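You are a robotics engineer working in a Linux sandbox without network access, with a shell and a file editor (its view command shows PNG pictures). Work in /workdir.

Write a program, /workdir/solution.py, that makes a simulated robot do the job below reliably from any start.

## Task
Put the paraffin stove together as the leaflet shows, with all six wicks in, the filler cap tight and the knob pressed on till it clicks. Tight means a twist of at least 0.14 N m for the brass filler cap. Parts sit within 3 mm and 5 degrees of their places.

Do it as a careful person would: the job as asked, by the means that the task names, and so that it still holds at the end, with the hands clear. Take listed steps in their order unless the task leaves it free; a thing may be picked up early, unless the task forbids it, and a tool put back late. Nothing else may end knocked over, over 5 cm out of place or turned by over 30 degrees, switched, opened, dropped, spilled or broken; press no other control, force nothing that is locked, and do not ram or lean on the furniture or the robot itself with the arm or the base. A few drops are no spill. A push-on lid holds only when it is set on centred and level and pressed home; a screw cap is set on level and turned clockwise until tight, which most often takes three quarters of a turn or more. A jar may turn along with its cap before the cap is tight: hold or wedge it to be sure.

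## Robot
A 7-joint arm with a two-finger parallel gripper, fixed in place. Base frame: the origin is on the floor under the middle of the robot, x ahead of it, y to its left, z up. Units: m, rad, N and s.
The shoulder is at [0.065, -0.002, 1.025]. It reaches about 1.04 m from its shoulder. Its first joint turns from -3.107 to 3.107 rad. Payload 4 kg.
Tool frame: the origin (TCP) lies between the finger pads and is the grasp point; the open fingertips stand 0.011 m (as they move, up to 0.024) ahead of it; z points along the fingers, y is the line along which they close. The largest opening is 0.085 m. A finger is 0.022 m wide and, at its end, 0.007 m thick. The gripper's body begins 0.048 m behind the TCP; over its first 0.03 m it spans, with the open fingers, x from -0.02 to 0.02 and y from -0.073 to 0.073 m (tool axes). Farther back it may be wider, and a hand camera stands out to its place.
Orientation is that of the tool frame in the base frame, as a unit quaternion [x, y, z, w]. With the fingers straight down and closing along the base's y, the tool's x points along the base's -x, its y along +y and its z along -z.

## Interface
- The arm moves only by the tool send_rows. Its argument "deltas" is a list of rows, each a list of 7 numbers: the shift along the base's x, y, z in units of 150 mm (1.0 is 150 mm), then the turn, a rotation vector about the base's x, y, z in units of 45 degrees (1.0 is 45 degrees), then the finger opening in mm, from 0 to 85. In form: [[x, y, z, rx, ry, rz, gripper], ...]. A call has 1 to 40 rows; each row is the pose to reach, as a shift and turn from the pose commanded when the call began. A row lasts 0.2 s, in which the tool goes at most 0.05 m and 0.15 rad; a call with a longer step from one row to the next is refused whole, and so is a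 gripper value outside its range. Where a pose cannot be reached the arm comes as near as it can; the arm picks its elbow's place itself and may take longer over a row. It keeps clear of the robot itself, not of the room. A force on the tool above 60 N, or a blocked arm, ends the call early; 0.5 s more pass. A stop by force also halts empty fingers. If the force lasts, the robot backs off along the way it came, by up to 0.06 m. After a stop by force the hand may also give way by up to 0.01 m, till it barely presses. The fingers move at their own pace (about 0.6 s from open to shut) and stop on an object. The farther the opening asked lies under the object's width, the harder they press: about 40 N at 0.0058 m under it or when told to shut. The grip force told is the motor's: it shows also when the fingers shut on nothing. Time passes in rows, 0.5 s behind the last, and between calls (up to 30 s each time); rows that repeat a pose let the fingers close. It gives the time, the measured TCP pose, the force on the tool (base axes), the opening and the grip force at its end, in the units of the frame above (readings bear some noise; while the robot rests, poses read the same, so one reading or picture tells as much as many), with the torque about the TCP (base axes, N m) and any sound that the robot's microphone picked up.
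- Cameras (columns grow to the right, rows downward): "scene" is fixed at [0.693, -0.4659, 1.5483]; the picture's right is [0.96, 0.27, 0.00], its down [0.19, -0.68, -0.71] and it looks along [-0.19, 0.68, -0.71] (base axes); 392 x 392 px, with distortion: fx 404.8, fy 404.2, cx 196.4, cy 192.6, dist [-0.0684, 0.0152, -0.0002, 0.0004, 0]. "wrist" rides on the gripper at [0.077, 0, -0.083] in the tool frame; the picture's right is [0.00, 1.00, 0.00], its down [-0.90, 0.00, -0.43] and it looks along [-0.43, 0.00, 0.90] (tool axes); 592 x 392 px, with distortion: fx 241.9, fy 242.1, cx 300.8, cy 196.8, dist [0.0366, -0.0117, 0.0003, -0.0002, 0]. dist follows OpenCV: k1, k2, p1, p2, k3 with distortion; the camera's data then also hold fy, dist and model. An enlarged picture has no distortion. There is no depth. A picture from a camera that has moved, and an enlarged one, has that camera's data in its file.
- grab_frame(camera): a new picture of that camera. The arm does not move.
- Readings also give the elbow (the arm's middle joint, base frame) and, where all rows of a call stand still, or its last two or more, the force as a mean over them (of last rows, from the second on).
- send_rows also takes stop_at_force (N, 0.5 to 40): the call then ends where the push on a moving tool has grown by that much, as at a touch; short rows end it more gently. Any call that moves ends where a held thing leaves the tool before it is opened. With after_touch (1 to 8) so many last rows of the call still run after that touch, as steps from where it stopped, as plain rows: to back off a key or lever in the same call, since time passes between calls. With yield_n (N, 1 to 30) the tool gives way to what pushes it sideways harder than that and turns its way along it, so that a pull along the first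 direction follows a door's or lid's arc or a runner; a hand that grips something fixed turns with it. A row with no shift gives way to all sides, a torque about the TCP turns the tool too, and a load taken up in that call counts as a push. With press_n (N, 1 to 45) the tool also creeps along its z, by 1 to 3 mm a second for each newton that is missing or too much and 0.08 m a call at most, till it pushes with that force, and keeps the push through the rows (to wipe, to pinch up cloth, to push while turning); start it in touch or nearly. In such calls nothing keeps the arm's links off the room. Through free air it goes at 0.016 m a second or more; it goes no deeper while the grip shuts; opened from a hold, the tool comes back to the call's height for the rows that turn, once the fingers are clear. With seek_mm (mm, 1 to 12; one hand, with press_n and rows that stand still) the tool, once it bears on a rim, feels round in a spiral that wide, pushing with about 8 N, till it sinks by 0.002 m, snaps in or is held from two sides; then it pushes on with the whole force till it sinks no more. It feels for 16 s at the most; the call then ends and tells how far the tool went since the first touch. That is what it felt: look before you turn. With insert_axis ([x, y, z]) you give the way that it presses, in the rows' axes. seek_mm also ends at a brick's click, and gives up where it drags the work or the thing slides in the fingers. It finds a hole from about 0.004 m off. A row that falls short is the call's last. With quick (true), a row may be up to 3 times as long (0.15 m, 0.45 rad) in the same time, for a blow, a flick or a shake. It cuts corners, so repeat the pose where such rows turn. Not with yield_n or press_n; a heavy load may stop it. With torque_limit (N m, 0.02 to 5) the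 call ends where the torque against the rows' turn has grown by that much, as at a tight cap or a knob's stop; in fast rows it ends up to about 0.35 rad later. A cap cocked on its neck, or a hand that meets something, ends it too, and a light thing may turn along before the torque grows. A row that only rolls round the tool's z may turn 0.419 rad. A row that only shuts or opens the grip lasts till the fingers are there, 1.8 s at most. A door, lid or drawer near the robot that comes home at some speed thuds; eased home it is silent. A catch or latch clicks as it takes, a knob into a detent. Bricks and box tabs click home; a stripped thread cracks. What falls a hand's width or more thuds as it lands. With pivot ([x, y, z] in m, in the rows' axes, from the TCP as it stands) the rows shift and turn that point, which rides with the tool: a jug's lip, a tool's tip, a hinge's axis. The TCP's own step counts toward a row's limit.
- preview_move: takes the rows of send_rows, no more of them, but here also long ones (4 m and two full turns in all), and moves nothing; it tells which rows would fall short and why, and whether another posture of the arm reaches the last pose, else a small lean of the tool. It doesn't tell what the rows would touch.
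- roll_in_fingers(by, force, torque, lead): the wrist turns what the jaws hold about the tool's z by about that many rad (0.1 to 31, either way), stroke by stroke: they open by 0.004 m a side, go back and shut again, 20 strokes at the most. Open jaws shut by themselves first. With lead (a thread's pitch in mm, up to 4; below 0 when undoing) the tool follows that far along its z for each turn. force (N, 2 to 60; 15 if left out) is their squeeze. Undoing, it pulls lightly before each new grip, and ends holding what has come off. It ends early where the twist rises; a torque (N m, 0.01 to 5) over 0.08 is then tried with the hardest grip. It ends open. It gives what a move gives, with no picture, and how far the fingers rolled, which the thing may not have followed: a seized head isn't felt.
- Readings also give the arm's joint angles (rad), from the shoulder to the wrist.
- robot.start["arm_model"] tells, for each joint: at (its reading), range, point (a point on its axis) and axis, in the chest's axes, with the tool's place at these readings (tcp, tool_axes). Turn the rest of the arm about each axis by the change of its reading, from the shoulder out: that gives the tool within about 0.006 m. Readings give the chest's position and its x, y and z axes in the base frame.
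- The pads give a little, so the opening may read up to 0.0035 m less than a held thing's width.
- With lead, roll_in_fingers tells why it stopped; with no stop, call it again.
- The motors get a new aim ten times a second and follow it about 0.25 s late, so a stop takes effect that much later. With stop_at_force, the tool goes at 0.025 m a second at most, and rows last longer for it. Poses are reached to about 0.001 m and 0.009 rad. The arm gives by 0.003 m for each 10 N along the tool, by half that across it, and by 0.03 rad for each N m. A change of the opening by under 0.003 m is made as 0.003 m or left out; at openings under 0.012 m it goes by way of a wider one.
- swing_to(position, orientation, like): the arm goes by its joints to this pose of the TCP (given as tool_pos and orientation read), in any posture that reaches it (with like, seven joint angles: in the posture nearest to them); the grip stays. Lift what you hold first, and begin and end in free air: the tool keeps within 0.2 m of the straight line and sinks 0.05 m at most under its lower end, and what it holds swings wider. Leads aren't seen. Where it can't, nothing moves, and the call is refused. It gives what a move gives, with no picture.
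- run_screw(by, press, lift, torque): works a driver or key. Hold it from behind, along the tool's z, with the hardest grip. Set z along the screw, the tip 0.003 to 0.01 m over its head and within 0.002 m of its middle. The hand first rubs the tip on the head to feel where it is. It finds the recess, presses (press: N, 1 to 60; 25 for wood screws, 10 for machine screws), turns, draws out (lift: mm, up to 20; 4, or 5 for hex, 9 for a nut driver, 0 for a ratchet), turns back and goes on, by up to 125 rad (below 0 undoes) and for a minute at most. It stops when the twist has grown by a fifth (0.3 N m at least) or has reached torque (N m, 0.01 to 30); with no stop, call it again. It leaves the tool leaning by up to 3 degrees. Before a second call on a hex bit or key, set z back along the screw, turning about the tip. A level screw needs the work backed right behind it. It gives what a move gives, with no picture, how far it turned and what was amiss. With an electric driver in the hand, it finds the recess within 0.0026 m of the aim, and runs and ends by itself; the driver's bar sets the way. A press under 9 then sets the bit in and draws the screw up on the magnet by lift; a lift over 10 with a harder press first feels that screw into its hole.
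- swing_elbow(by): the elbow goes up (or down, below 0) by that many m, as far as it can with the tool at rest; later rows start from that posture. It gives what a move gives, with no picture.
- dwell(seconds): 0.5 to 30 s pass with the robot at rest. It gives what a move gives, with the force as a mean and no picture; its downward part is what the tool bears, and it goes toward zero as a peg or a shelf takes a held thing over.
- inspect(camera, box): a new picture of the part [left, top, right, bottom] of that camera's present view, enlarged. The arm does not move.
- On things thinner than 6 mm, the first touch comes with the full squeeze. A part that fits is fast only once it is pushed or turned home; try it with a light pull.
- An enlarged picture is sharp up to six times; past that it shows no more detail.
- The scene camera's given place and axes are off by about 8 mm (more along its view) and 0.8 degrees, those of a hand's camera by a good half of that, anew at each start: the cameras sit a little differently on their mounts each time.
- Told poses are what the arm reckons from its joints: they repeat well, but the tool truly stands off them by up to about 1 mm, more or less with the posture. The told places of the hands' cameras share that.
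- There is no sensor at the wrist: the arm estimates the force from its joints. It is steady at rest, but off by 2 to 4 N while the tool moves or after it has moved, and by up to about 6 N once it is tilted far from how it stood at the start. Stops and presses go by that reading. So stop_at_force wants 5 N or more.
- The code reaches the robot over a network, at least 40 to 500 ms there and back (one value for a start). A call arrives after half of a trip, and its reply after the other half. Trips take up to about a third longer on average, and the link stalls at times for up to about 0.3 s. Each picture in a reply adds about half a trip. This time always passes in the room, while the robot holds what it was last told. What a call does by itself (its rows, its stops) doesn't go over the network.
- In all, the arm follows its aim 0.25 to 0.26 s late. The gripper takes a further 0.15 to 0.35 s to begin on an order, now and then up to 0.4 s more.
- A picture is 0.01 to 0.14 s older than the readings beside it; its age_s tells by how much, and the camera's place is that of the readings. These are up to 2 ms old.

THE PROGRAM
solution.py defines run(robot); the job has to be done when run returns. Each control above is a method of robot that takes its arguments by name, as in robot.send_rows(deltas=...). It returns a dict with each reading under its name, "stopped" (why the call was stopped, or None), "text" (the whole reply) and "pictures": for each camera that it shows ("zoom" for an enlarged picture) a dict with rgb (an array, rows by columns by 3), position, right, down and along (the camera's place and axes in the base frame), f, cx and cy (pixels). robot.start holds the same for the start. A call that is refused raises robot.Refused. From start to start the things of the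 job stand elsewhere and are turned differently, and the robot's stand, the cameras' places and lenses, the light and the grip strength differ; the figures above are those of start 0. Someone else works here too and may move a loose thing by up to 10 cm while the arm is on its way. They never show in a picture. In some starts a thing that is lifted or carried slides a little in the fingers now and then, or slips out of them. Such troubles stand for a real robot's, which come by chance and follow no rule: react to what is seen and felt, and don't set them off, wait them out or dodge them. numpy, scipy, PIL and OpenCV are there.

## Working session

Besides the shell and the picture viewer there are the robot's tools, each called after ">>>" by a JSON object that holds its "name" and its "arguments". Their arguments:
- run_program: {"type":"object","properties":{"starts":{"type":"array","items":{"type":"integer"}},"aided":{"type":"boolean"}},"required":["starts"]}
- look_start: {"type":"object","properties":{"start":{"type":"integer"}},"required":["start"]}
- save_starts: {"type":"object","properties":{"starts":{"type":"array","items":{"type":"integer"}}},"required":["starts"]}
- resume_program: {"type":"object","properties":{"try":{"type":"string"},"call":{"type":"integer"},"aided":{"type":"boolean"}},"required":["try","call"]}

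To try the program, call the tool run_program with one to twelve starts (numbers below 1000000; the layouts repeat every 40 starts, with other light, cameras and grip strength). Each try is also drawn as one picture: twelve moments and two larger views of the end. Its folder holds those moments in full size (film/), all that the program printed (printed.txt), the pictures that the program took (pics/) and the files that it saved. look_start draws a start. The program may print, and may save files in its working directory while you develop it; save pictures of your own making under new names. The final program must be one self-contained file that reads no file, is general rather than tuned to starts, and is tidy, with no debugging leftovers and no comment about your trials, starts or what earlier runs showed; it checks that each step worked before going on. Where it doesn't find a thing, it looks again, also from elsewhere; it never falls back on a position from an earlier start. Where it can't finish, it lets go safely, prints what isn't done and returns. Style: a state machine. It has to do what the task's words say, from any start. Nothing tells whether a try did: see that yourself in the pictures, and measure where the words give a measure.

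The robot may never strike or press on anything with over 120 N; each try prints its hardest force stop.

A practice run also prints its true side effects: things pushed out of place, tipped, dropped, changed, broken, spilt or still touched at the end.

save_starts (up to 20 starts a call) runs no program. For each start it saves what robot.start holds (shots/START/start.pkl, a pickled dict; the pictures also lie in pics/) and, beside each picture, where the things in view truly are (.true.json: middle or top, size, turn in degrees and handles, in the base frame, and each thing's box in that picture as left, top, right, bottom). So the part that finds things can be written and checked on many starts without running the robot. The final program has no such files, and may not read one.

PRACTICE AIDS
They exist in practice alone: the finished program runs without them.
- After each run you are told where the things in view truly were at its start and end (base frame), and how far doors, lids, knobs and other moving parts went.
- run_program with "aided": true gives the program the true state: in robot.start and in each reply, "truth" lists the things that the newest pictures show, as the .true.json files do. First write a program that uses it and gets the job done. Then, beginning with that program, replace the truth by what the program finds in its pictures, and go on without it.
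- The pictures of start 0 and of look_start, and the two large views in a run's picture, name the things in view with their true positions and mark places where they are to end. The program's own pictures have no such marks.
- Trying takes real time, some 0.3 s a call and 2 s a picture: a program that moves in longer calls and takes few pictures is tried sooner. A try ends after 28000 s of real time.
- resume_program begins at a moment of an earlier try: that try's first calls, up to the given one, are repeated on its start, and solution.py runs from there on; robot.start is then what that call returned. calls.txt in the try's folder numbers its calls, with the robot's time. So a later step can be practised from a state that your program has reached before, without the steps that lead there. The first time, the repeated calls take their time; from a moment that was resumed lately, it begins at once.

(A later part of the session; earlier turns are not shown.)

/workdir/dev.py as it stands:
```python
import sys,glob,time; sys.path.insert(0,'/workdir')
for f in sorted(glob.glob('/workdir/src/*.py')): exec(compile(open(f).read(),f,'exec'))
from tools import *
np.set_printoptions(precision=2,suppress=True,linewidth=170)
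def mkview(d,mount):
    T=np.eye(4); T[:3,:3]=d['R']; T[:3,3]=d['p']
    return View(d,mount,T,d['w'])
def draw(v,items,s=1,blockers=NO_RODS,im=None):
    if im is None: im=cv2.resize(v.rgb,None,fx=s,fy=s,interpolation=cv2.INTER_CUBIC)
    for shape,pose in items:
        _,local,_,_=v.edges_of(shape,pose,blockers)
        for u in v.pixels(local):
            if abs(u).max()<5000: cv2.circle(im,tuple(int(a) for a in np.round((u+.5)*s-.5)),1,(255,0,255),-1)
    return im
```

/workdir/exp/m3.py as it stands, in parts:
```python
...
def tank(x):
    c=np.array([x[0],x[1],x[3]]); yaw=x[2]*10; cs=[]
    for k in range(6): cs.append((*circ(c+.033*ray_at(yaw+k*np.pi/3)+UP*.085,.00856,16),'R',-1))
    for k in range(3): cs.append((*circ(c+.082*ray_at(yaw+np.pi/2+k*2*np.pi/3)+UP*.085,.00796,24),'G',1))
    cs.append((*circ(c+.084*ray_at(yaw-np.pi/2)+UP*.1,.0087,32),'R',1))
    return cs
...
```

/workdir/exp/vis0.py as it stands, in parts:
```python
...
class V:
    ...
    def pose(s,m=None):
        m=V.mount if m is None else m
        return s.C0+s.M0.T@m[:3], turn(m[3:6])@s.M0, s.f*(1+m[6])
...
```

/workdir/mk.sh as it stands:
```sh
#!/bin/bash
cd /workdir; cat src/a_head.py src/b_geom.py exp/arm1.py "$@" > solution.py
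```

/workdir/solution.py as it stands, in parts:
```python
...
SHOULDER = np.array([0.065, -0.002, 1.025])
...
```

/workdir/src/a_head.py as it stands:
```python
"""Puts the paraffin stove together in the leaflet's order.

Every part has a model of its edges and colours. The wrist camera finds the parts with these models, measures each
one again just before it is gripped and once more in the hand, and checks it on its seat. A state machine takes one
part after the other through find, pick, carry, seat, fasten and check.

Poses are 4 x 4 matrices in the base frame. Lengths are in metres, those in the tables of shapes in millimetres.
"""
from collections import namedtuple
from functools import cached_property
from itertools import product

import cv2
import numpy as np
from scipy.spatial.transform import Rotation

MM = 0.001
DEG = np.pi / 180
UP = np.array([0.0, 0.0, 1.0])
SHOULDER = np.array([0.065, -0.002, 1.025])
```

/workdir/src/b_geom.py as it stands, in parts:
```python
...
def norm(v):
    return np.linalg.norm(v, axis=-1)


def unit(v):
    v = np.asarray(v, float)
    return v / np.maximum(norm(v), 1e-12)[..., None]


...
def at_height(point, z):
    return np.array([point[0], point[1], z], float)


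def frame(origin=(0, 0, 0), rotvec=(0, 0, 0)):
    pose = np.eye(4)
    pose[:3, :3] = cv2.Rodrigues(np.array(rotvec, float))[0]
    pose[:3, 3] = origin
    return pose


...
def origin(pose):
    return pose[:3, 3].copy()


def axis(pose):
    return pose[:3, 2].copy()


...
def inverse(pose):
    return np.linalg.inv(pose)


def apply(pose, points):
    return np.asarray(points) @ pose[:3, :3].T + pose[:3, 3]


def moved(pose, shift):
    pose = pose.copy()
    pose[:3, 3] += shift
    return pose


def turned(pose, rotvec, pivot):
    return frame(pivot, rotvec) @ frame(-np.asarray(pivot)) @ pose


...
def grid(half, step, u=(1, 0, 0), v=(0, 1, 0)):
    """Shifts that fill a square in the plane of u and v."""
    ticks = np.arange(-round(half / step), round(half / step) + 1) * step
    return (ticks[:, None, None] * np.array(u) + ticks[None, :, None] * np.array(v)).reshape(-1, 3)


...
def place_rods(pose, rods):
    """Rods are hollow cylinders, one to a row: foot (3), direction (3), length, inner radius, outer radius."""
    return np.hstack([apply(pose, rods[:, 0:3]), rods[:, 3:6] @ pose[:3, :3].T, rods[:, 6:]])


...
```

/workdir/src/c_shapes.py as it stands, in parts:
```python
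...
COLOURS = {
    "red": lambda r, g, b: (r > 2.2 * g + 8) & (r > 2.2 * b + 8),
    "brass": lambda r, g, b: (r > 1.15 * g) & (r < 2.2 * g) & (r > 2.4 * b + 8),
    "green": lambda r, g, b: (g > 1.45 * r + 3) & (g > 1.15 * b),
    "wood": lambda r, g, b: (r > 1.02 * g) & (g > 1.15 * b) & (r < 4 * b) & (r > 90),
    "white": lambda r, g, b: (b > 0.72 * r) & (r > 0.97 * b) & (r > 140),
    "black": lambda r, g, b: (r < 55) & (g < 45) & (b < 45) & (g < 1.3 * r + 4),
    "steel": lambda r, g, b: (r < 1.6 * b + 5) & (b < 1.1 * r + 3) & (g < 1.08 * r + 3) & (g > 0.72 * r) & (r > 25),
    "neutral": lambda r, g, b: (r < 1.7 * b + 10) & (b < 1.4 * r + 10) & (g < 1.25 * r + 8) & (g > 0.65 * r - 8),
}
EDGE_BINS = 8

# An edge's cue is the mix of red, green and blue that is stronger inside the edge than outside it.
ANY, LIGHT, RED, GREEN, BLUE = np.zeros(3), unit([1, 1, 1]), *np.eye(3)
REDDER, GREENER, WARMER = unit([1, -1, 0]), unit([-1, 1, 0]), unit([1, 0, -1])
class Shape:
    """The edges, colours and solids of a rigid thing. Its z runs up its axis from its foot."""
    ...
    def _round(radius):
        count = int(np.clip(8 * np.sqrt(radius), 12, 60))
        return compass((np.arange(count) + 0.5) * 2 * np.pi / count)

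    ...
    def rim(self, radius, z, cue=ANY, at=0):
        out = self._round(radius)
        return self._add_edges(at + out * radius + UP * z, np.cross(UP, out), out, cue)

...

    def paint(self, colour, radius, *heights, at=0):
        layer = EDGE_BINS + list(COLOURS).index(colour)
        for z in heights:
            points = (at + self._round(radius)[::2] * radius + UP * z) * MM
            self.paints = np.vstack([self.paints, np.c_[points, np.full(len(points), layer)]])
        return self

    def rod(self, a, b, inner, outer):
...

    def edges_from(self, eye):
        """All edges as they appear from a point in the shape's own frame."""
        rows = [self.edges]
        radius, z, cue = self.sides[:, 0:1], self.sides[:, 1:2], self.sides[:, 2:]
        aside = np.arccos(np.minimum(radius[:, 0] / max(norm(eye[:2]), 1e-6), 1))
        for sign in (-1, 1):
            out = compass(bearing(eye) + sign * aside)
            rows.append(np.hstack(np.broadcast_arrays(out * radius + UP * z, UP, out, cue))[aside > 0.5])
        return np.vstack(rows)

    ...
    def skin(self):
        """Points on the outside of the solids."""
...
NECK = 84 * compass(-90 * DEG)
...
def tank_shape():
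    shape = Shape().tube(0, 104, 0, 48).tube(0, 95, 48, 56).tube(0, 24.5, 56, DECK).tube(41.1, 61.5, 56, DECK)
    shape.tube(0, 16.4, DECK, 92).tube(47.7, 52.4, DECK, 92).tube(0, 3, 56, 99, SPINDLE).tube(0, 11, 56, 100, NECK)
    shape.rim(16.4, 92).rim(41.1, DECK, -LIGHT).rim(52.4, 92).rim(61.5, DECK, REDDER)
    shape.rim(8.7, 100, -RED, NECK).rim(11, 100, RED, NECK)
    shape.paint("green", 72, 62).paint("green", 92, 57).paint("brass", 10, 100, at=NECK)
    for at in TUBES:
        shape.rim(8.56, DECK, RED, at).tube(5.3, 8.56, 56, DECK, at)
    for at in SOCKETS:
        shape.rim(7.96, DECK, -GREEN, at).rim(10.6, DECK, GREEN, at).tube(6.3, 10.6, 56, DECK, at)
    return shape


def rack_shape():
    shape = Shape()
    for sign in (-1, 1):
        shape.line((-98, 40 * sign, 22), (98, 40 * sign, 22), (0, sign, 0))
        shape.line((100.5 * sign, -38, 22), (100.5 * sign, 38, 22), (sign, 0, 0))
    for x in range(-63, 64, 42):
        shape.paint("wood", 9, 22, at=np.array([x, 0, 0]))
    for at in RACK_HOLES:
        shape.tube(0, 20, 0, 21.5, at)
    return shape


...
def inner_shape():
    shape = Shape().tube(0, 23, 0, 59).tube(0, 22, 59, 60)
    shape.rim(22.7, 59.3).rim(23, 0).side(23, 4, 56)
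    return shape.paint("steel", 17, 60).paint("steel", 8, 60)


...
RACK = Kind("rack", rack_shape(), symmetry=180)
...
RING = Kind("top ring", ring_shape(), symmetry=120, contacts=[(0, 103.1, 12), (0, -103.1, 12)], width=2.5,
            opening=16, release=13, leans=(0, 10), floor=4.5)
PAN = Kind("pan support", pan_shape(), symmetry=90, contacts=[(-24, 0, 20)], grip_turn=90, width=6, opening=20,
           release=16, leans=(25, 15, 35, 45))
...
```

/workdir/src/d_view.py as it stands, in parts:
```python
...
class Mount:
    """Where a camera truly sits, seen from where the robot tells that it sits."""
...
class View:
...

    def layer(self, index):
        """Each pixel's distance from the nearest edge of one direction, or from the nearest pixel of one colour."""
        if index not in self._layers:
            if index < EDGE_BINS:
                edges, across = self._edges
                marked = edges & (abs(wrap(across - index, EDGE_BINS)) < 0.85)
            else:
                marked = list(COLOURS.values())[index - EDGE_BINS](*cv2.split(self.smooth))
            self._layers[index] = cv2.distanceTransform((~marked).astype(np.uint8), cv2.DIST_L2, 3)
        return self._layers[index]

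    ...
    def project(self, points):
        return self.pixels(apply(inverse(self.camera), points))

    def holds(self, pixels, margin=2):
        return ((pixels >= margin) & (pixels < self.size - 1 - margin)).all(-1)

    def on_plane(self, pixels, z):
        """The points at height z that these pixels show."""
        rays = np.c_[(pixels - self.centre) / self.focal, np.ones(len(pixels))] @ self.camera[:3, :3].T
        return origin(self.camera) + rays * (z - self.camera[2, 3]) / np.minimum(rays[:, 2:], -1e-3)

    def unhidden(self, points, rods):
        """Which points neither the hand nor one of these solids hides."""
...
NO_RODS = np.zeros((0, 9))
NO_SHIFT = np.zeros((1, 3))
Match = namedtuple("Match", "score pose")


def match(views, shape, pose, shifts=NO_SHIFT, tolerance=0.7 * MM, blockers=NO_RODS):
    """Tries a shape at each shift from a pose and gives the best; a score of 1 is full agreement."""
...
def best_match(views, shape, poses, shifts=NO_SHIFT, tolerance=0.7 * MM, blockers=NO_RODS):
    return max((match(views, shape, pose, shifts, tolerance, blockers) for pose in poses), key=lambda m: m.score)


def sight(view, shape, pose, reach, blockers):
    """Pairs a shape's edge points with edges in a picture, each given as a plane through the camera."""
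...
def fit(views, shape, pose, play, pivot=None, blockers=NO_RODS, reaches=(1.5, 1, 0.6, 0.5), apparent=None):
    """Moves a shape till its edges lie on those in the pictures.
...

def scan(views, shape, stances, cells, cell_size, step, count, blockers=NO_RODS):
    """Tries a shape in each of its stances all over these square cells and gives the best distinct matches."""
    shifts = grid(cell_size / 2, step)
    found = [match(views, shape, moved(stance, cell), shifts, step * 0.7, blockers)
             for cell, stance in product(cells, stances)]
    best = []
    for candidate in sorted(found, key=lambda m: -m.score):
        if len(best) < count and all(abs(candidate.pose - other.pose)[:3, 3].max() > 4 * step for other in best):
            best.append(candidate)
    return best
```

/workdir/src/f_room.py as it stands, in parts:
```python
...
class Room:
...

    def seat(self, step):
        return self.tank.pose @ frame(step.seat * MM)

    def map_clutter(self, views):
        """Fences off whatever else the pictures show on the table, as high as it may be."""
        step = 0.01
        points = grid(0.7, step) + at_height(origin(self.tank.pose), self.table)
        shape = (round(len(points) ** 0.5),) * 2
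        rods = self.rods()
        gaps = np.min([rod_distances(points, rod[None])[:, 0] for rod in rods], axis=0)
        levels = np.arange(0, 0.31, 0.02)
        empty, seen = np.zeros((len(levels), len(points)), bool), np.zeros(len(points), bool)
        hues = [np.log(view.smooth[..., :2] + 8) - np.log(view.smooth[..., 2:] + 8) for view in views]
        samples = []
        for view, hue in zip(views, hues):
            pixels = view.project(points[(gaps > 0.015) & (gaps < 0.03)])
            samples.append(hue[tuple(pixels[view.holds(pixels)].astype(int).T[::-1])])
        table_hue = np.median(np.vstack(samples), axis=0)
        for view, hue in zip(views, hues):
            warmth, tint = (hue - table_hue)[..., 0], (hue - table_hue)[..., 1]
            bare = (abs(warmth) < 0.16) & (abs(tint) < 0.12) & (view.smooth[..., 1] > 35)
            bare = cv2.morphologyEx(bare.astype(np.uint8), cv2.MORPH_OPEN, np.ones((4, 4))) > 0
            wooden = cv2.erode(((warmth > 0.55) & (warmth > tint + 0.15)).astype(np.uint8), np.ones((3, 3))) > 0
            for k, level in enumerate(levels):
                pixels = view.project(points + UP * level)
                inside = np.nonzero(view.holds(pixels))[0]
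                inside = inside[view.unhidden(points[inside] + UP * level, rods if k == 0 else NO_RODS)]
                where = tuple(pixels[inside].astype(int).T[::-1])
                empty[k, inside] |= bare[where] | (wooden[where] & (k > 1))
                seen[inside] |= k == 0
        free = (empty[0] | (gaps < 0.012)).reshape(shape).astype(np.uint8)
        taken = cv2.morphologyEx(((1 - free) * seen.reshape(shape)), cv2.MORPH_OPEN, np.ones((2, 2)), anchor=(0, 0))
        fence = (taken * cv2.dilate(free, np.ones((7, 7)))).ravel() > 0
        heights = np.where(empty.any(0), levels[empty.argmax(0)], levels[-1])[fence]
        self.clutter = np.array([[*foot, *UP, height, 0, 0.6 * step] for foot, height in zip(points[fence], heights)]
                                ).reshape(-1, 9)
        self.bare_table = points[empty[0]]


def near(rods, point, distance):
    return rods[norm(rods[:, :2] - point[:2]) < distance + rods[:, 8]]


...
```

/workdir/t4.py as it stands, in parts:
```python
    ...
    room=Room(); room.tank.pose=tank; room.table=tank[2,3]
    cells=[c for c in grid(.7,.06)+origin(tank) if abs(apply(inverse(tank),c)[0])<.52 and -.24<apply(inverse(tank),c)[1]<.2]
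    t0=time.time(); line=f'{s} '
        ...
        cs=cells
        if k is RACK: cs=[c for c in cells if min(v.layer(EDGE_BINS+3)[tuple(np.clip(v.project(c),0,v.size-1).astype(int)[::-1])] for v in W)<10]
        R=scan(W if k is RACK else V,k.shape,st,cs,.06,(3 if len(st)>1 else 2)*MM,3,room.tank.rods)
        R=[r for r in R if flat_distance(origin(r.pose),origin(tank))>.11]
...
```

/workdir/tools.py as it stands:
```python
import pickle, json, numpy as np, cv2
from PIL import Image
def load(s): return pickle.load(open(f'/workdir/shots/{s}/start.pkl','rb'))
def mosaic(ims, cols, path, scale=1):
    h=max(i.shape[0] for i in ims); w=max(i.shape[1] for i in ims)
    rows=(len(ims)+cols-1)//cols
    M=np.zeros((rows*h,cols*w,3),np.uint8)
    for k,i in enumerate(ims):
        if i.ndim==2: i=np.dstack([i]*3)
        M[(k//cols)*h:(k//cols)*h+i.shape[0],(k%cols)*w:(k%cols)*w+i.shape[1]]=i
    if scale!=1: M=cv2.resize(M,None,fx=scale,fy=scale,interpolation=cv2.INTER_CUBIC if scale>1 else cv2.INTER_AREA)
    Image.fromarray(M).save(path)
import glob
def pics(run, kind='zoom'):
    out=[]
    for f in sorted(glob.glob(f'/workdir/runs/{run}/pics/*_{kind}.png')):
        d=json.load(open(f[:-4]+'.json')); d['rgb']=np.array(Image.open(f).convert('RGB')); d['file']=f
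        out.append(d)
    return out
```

View /workdir/tmp/m.png

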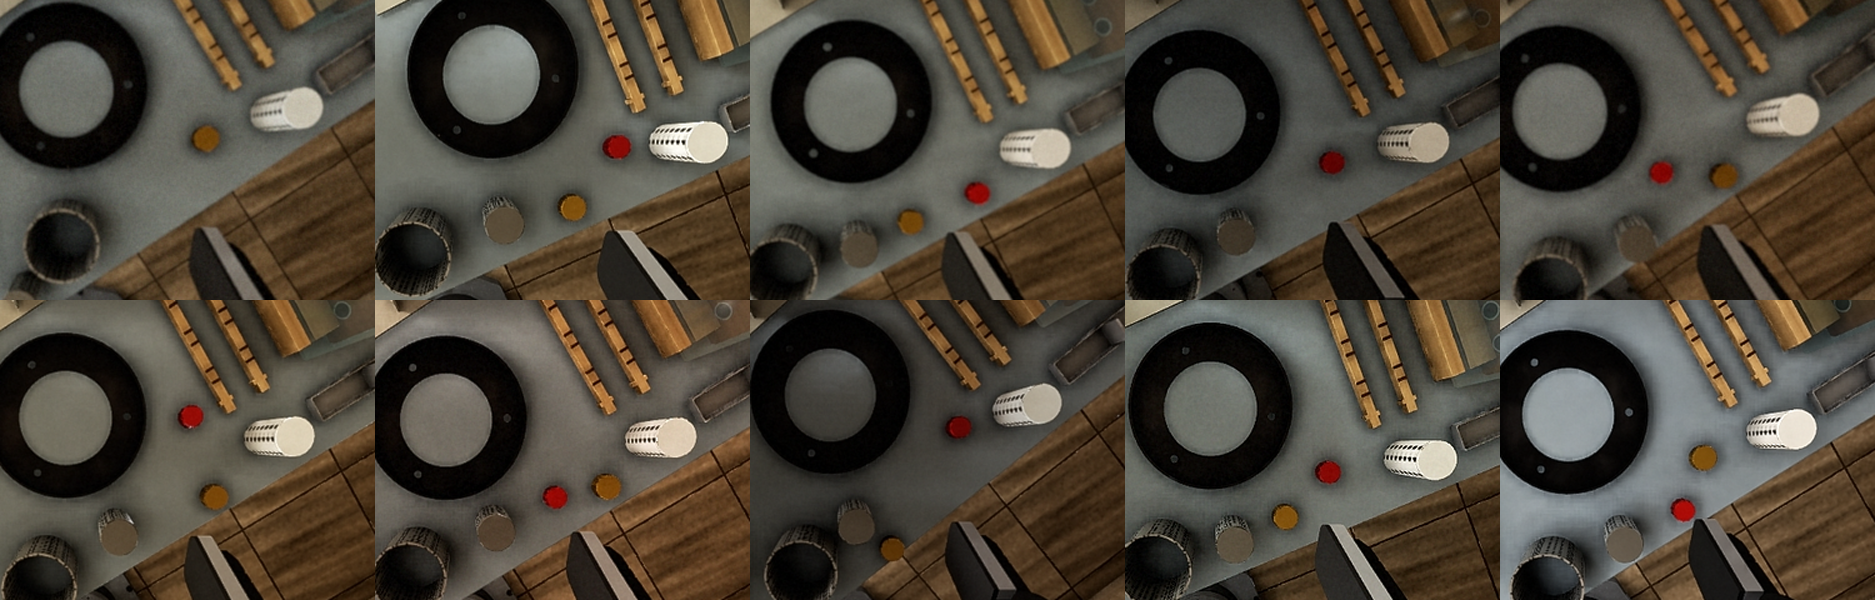

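```bash
cd /workdir && python - <<'E'
s=open('src/c_shapes.py').read()
old=s[s.index('    "steel":'):s.index('}\nEDGE_BINS')]
s=s.replace(old,'''    "dull": lambda r, g, b: (r < 2 * b + 5) & (b < r + 2) & (g < 1.05 * r + 2) & (g > 0.7 * r) & (r > 20) & (r < 140),
    "grey": lambda r, g, b: (r < 1.5 * b + 10) & (b < 1.4 * r + 10) & (g < 1.25 * r + 8) & (g > 0.7 * r - 8),
''')
s=s.replace('.paint("steel", 17, 60).paint("steel", 8, 60)','.paint("dull", 17, 60).paint("dull", 8, 60)').replace('"steel"','"grey"').replace('"neutral"','"grey"')
s=s.replace('''    for x in range(-63, 64, 42):
        shape.paint("wood", 9, 22, at=np.array([x, 0, 0]))
''','''    for x, y in product(range(-63, 64, 42), (-28, 0, 28)):
        shape.dab("wood", (x, y, 22))
    for x, y in [*product((-80, -30, 30, 80), (-53, 53)), *product((-113, 113), (-20, 20))]:
        shape.dab("grey", (x, y, 0))
''')
s=s.replace('''    def paint(self, colour, radius, *heights, at=0):
        layer = EDGE_BINS + list(COLOURS).index(colour)
        for z in heights:
            points = (at + self._round(radius)[::2] * radius + UP * z) * MM
            self.paints = np.vstack([self.paints, np.c_[points, np.full(len(points), layer)]])
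        return self
''','''    def dab(self, colour, *points):
        layer = EDGE_BINS + list(COLOURS).index(colour)
        self.paints = np.vstack([self.paints, np.c_[np.multiply(points, MM), np.full(len(points), layer)]])
        return self

    def paint(self, colour, radius, *heights, at=0):
        return self.dab(colour, *[at + out * radius + UP * z for z in heights for out in self._round(radius)[::2]])
''')
open('src/c_shapes.py','w').write(s)

s=open('src/d_view.py').read()
old=s[s.index('def scan('):]
s=s.replace(old,'''def scan(views, shape, stances, cells, step, count, blockers=NO_RODS):
    """Tries a shape in each of its stances all over these cells and gives the best matches that lie apart."""
    shifts = grid(CELL / 2, step)
    found = [match(views, shape, moved(stance, cell), shifts, step * 0.7, blockers)
             for cell, stance in product(cells, stances)]
    best = []
    for candidate in sorted(found, key=lambda m: -m.score):
        if len(best) < count and all(abs(candidate.pose - other.pose)[:3].max() > 4 * step for other in best):
            best.append(candidate)
    return best


def settle(views, kind, pose, reach, blockers=NO_RODS, turn=6 * DEG):
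    """Fits a thing that rests as in this pose, but may stand up to reach away and be turned a little."""
    turns = np.arange(-turn, turn + 1e-6, 2 * DEG) if kind.symmetry or axis(pose)[2] < 0.9 else [0]
    middle = apply(pose, kind.shape.skin.mean(0))
    step = max(reach / 12, 0.8 * MM)
    rough = best_match(views, kind.shape, [turned(pose, UP * angle, middle) for angle in turns],
                       grid(reach, step), max(step, 1.2 * MM), blockers).pose
    pivot = frame(apply(rough, kind.shape.skin.mean(0)))
    return fit(views, kind.shape, rough, (3, 3, 0.3, 0, 0, 2 if len(turns) > 1 else 0), pivot, blockers)
''')
s=s.replace('''NO_SHIFT = np.zeros((1, 3))
''','''NO_SHIFT = np.zeros((1, 3))
CELL = 0.09
''')
s=s.replace('''    def layer(self, index):''','''    def region_of(self, seeds):
        """The smooth patches of the picture in which these points lie."""
        tone = np.log(cv2.GaussianBlur(self.smooth, (0, 0), 0.8) + 25)
        slope = norm(np.dstack([cv2.Sobel(tone, -1, 1, 0), cv2.Sobel(tone, -1, 0, 1)])) / 8
        smooth = cv2.erode((slope < 0.035).astype(np.uint8), np.ones((3, 3)))
        labels = cv2.connectedComponents(smooth, connectivity=4)[1]
        pixels = self.project(seeds)
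        columns, rows = pixels[self.holds(pixels)].astype(int).T
        votes = np.bincount(labels[rows, columns], minlength=labels.max() + 1)
        votes[0] = 0
        return cv2.dilate((votes >= 4)[labels].astype(np.uint8), np.ones((5, 5))) > 0

    def layer(self, index):''')
open('src/d_view.py','w').write(s)

s=open('src/f_room.py').read()
old=s[s.index('    def map_clutter'):s.index('def near(')]
s=s.replace(old,'''    def map_clutter(self, views):
        """Fences off whatever else stands on the table, as high as the pictures allow it to be."""
        step, levels = 0.01, np.arange(0, 0.31, 0.02)
        points = grid(0.7, step) + at_height(origin(self.tank.pose), self.table)
        square = (round(len(points) ** 0.5),) * 2
        rods = self.rods()
        gaps = (norm(points[:, None, :2] - rods[:, :2]) - rods[:, 8]).min(1)
        seeds = points[(gaps > 0.012) & (gaps < 0.024)]
        empty, seen = np.zeros((len(levels), len(points)), bool), np.zeros(len(points), bool)
        for view in views:
            visible = seeds[view.unhidden(seeds, rods)]
            bare = view.region_of(visible[view.looks("grey", visible)])
            red, _, blue = cv2.split(view.smooth)
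            low = cv2.erode((red > 1.75 * blue + 5).astype(np.uint8), np.ones((3, 3))) > 0
            for k, level in enumerate(levels):
                pixels = view.project(points + UP * level)
                inside = np.nonzero(view.holds(pixels))[0]
                inside = inside[view.unhidden(points[inside] + UP * level, NO_RODS if k else rods)]
                columns, rows = pixels[inside].astype(int).T
                empty[k, inside] |= bare[rows, columns] | (low[rows, columns] & (k > 0))
                seen[inside] |= k == 0
        free = (empty[0] | (gaps < 0.015)).reshape(square)
        taken = ndimage.binary_opening(seen.reshape(square) & ~free, np.ones((2, 2)))
        fence = (taken & ndimage.binary_dilation(free, iterations=3)).ravel()
        heights = np.where(empty.any(0), levels[empty.argmax(0)], levels[-1])
        self.clutter = np.hstack(np.broadcast_arrays(points, UP, np.c_[heights, 0 * heights, 0 * heights + step / 2]))[fence]
        self.bare_table = points[empty[0]]


''')
open('src/f_room.py','w').write(s)
s=open('src/d_view.py').read()
s=s.replace('''    def on_plane(''','''    def looks(self, colour, points):
        """Which of these points show in that colour."""
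        pixels = self.project(points)
        columns, rows = np.clip(pixels, 0, self.size - 1).astype(int).T
        return self.holds(pixels) & COLOURS[colour](*self.smooth[rows, columns].T)

    def on_plane(''')
open('src/d_view.py','w').write(s)
s=open('src/a_head.py').read().replace('import numpy as np\n','import numpy as np\nfrom scipy import ndimage\n'); open('src/a_head.py','w').write(s)
s=open('t4.py').read()
s=s.replace('grid(.7,.06)','grid(.7,CELL)').replace('6*DEG','10*DEG').replace("R=scan(W if k is RACK else V,k.shape,st,cs,.06,(3 if len(st)>1 else 2)*MM,3,room.tank.rods)","R=scan(W if k is RACK else V,k.shape,st,cs,(5 if len(st)>1 else 2.5)*MM,3)\n        R=sorted([settle(W if k is RACK else V,k,r.pose,8*MM) for r in R],key=lambda m:-m.score)").replace("        if k is RACK: cs","        if 0: cs")
open('t4.py','w').write(s)
E
python t4.py
```

```text
0 rack 0.44 0.44 0.38 | knob 0.69 0.27 0.19 | filler cap 0.75 0.29 | inner sleeve 0.46 0.27 0.20 | outer sleeve 0.52 0.38 0.24 | chimney 0.66 0.12 | top ring 0.59 0.09 0.08 | pan support 0.71 0.71 0.43 |  678 7.6 0.6
1 rack 0.56 0.53 0.36 | knob 0.73 0.23 0.00 | filler cap 0.74 0.35 0.32 | inner sleeve 0.62 0.44 0.26 | outer sleeve 0.61 0.39 | chimney 0.73 0.27 | top ring 0.66 0.12 0.06 | pan support 0.77 0.75 0.53 |  739 7.5 0.5
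2 rack 0.51 0.51 0.27 | knob 0.71 0.20 0.00 | filler cap 0.70 0.25 | inner sleeve 0.45 0.22 | outer sleeve 0.55 0.32 0.26 | chimney 0.58 0.13 | top ring 0.59 0.16 0.09 | pan support 0.73 0.72 0.51 |  1009 8.0 0.6
3 rack 0.64 0.43 0.35 | knob 0.72 0.19 0.17 | filler cap 0.74 0.31 | inner sleeve 0.56 0.28 | outer sleeve 0.55 0.37 | chimney 0.67 0.15 | top ring 0.63 0.18 0.07 | pan support 0.78 0.78 0.47 |  868 7.6 0.5
4 rack 0.53 0.32 0.31 | knob 0.68 0.22 0.17 | filler cap 0.78 0.35 | inner sleeve 0.51 0.25 | outer sleeve 0.49 0.25 0.23 | chimney 0.59 0.10 | top ring 0.60 0.13 0.06 | pan support 0.70 0.67 0.51 |  855 7.7 0.5
5 rack 0.53 0.52 0.52 | knob 0.74 0.22 0.18 | filler cap 0.76 0.41 | inner sleeve 0.56 0.33 | outer sleeve 0.52 0.37 | chimney 0.60 0.11 | top ring 0.54 0.18 0.05 | pan support 0.80 0.80 0.54 |  840 7.7 0.5
6 rack 0.54 0.50 0.27 | knob 0.73 0.20 0.00 | filler cap 0.76 0.42 | inner sleeve 0.64 0.40 0.30 | outer sleeve 0.57 0.41 | chimney 0.70 0.26 | top ring 0.60 0.15 0.09 | pan support 0.79 0.79 0.54 |  836 7.5 0.6
7 rack 0.69 0.37 0.35 | knob 0.72 0.18 0.00 | filler cap 0.63 0.35 0.25 | inner sleeve 0.61 0.25 | outer sleeve 0.44 0.37 | chimney 0.64 0.08 | top ring 0.63 0.12 0.12 | pan support 0.77 0.57 0.56 |  943 7.7 0.6
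8 rack 0.54 0.40 0.32 | knob 0.74 0.24 0.19 | filler cap 0.73 0.38 0.28 | inner sleeve 0.51 0.28 | outer sleeve 0.54 0.32 | chimney 0.72 0.18 | top ring 0.64 0.13 0.06 | pan support 0.82 0.81 0.56 |  683 7.7 0.6
```

View /workdir/tmp/m.png

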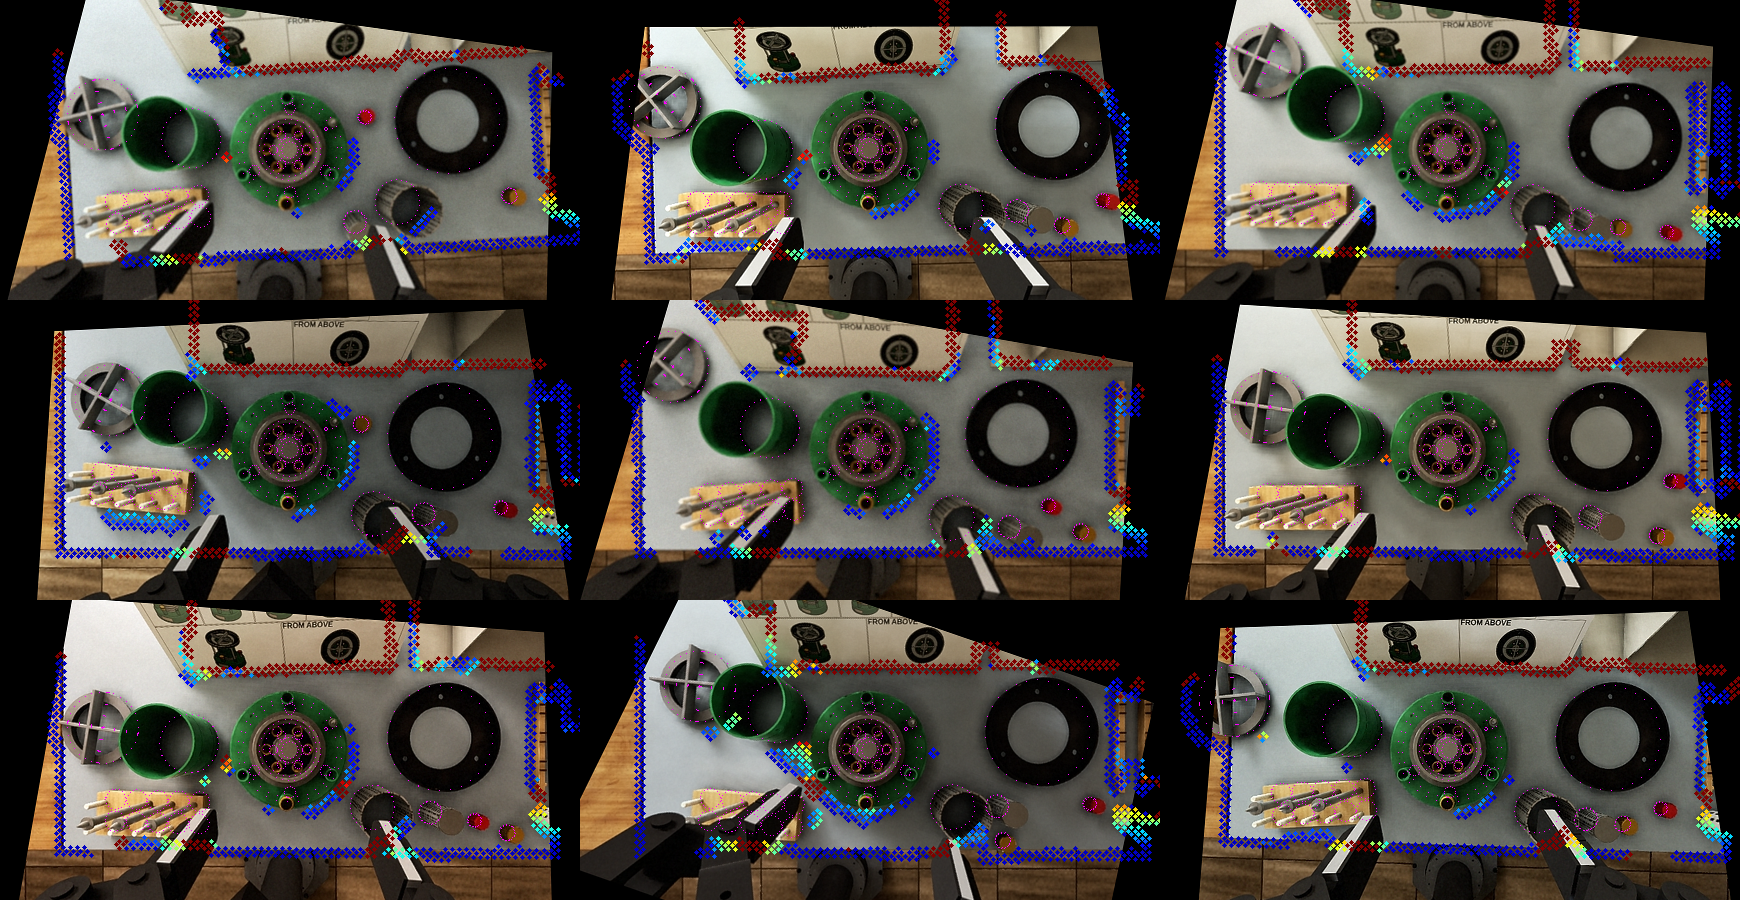

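```bash
cd /workdir && python - <<'E'
s=open('src/f_room.py').read()
old=s[s.index('        free = (empty[0] | (gaps'):s.index('def near(')]
s=s.replace(old,'''        shadows = (norm(points[:, None, :2] - rods[:, :2]) - 1.25 * rods[:, 8]).min(1) < 0.018
        free = (empty[0] | shadows).reshape(square)
        taken = ndimage.binary_opening(seen.reshape(square) & ~free, np.ones((3, 3)))
        fence = np.nonzero((taken & ndimage.binary_dilation(free, iterations=3)).ravel())[0]
        toward_robot = points[fence] + np.linspace(0.03, 0.3, 28)[:, None, None] * unit(SHOULDER - points[fence])
        cells = np.clip((toward_robot - points[0])[..., :2] / step, 0, square[0] - 1).round().astype(int)
        fence = fence[empty[0].reshape(square)[cells[..., 0], cells[..., 1]].any(0)]
        heights = np.where(empty.any(0), levels[empty.argmax(0)], levels[-1])
        self.clutter = np.array([[*points[k], *UP, heights[k], 0, step / 2] for k in fence]).reshape(-1, 9)
        self.bare_table = points[empty[0]]


''')
s=s.replace('''    def seat(self, step):
        return self.tank.pose @ frame(step.seat * MM)
''','''    def seated(self, kind=None):
        return [part for part in self.parts if part.step is not None and kind in (None, part.kind)]

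    def loose(self, kind=None):
        return [part for part in self.parts if part.step is None and kind in (None, part.kind)]

    def stove(self):
        """The shape of the tank with all that sits on it."""
        shape = Shape()
        for thing in (self.tank, *self.seated()):
            shape.include(thing.shape, inverse(self.tank.pose) @ thing.pose if thing.step else np.eye(4))
        return shape

    def seat(self, step):
        """Where the step's part belongs. The pan support goes where the ring truly lies."""
        seat = self.tank.pose @ frame(step.seat * MM)
        for ring in self.seated(RING) if step.kind is PAN else ():
            seat[:2, 3] = ring.pose[:2, 3]
        return seat
''')
open('src/f_room.py','w').write(s)
s=open('src/c_shapes.py').read()
s=s.replace('''    def edges_from(self, eye):''','''    def include(self, other, pose):
        """Adds another shape at a pose, all but the outlines of its round sides."""
        turn = pose[:3, :3].T
        edges = other.edges
        self.edges = np.vstack([self.edges, np.c_[apply(pose, edges[:, 0:3]), edges[:, 3:6] @ turn,
                                                  edges[:, 6:9] @ turn, edges[:, 9:12]]])
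        self.paints = np.vstack([self.paints, np.c_[apply(pose, other.paints[:, :3]), other.paints[:, 3]]])
        self.rods = np.vstack([self.rods, place_rods(pose, other.rods)])

    def edges_from(self, eye):''')
s=s.replace("    shape.rim(8.7, 100, -RED, NECK)","    shape.rim(103.4, 48, GREENER).rim(8.7, 100, -RED, NECK)")
open('src/c_shapes.py','w').write(s)
s=open('src/d_view.py').read()
old=s[s.index('def settle('):]
s=s.replace(old,'''def settle(views, shape, pose, reach, turn=0.0, blockers=NO_RODS):
    """Fits a thing that rests as in this pose, but may stand up to reach away and be turned up to turn."""
    middle = shape.skin.mean(0)
    step = max(reach / 12, 0.8 * MM)
    poses = [turned(pose, UP * angle, apply(pose, middle)) for angle in np.arange(-turn, turn + 1e-6, 2 * DEG)]
    rough = best_match(views, shape, poses, grid(reach, step), max(step, 1.2 * MM), blockers).pose
    return fit(views, shape, rough, (3, 3, 0.3, 0, 0, 2 if turn else 0), frame(apply(rough, middle)), blockers)
''')
open('src/d_view.py','w').write(s)
E
cat > t6.py <<'E'
from dev import *
D=[]
for s in range(10):
    S,T=pickle.load(open(f'runs/013_start{s}/shots.pkl','rb'))
    m=Mount(); m.offset,tank=np.load(f'tmp/mount13_{s}.npy'); D+=[(mkview(d,m),tank) for d in S if d['tag']=='tank']
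for r,z in ((103.4,48),(102,50),(101,52),(103,44),(100,54)):
    sh=Shape().rim(r,z,GREENER); E=[]
    for v,tank in D:
        _,p,pl,w=sight(v,sh,tank,3*MM,NO_RODS); e=(apply(inverse(v.camera)@tank,p)*pl).sum(1)
        d=unit(apply(inverse(tank),origin(v.camera))-p); a=np.degrees(np.arctan2((d*unit(p*[1,1,0])).sum(1),d[:,2]))
        E.append(np.c_[a,e*1e3][w>0])
    E=np.vstack(E); print(r,z,[(b,round(float(np.median(E[abs(E[:,0]-b)<4,1])),2)) for b in range(-40,8,8)])
E
python t6.py
```

```text
103.4 48 [(-40, -0.85), (-32, -0.69), (-24, -0.56), (-16, -0.88), (-8, -1.19), (0, nan)]
102 50 [(-40, -0.72), (-32, -0.77), (-24, -1.01), (-16, -1.58), (-8, -2.11), (0, nan)]
101 52 [(-40, -0.34), (-32, -0.53), (-24, -1.12), (-16, -1.86), (-8, 0.3), (0, 0.76)]
103 44 [(-40, -2.87), (-32, -2.71), (-24, -2.47), (-16, -2.43), (-8, -2.16), (0, nan)]
100 54 [(-40, 0.04), (-32, -0.27), (-24, -1.21), (-16, -2.1), (-8, -0.28), (0, 0.14)]
numpy/_core/fromnumeric.py:3860: RuntimeWarning: Mean of empty slice.
  return _methods._mean(a, axis=axis, dtype=dtype,
numpy/_core/_methods.py:144: RuntimeWarning: invalid value encountered in scalar divide
  ret = ret.dtype.type(ret / rcount)
```

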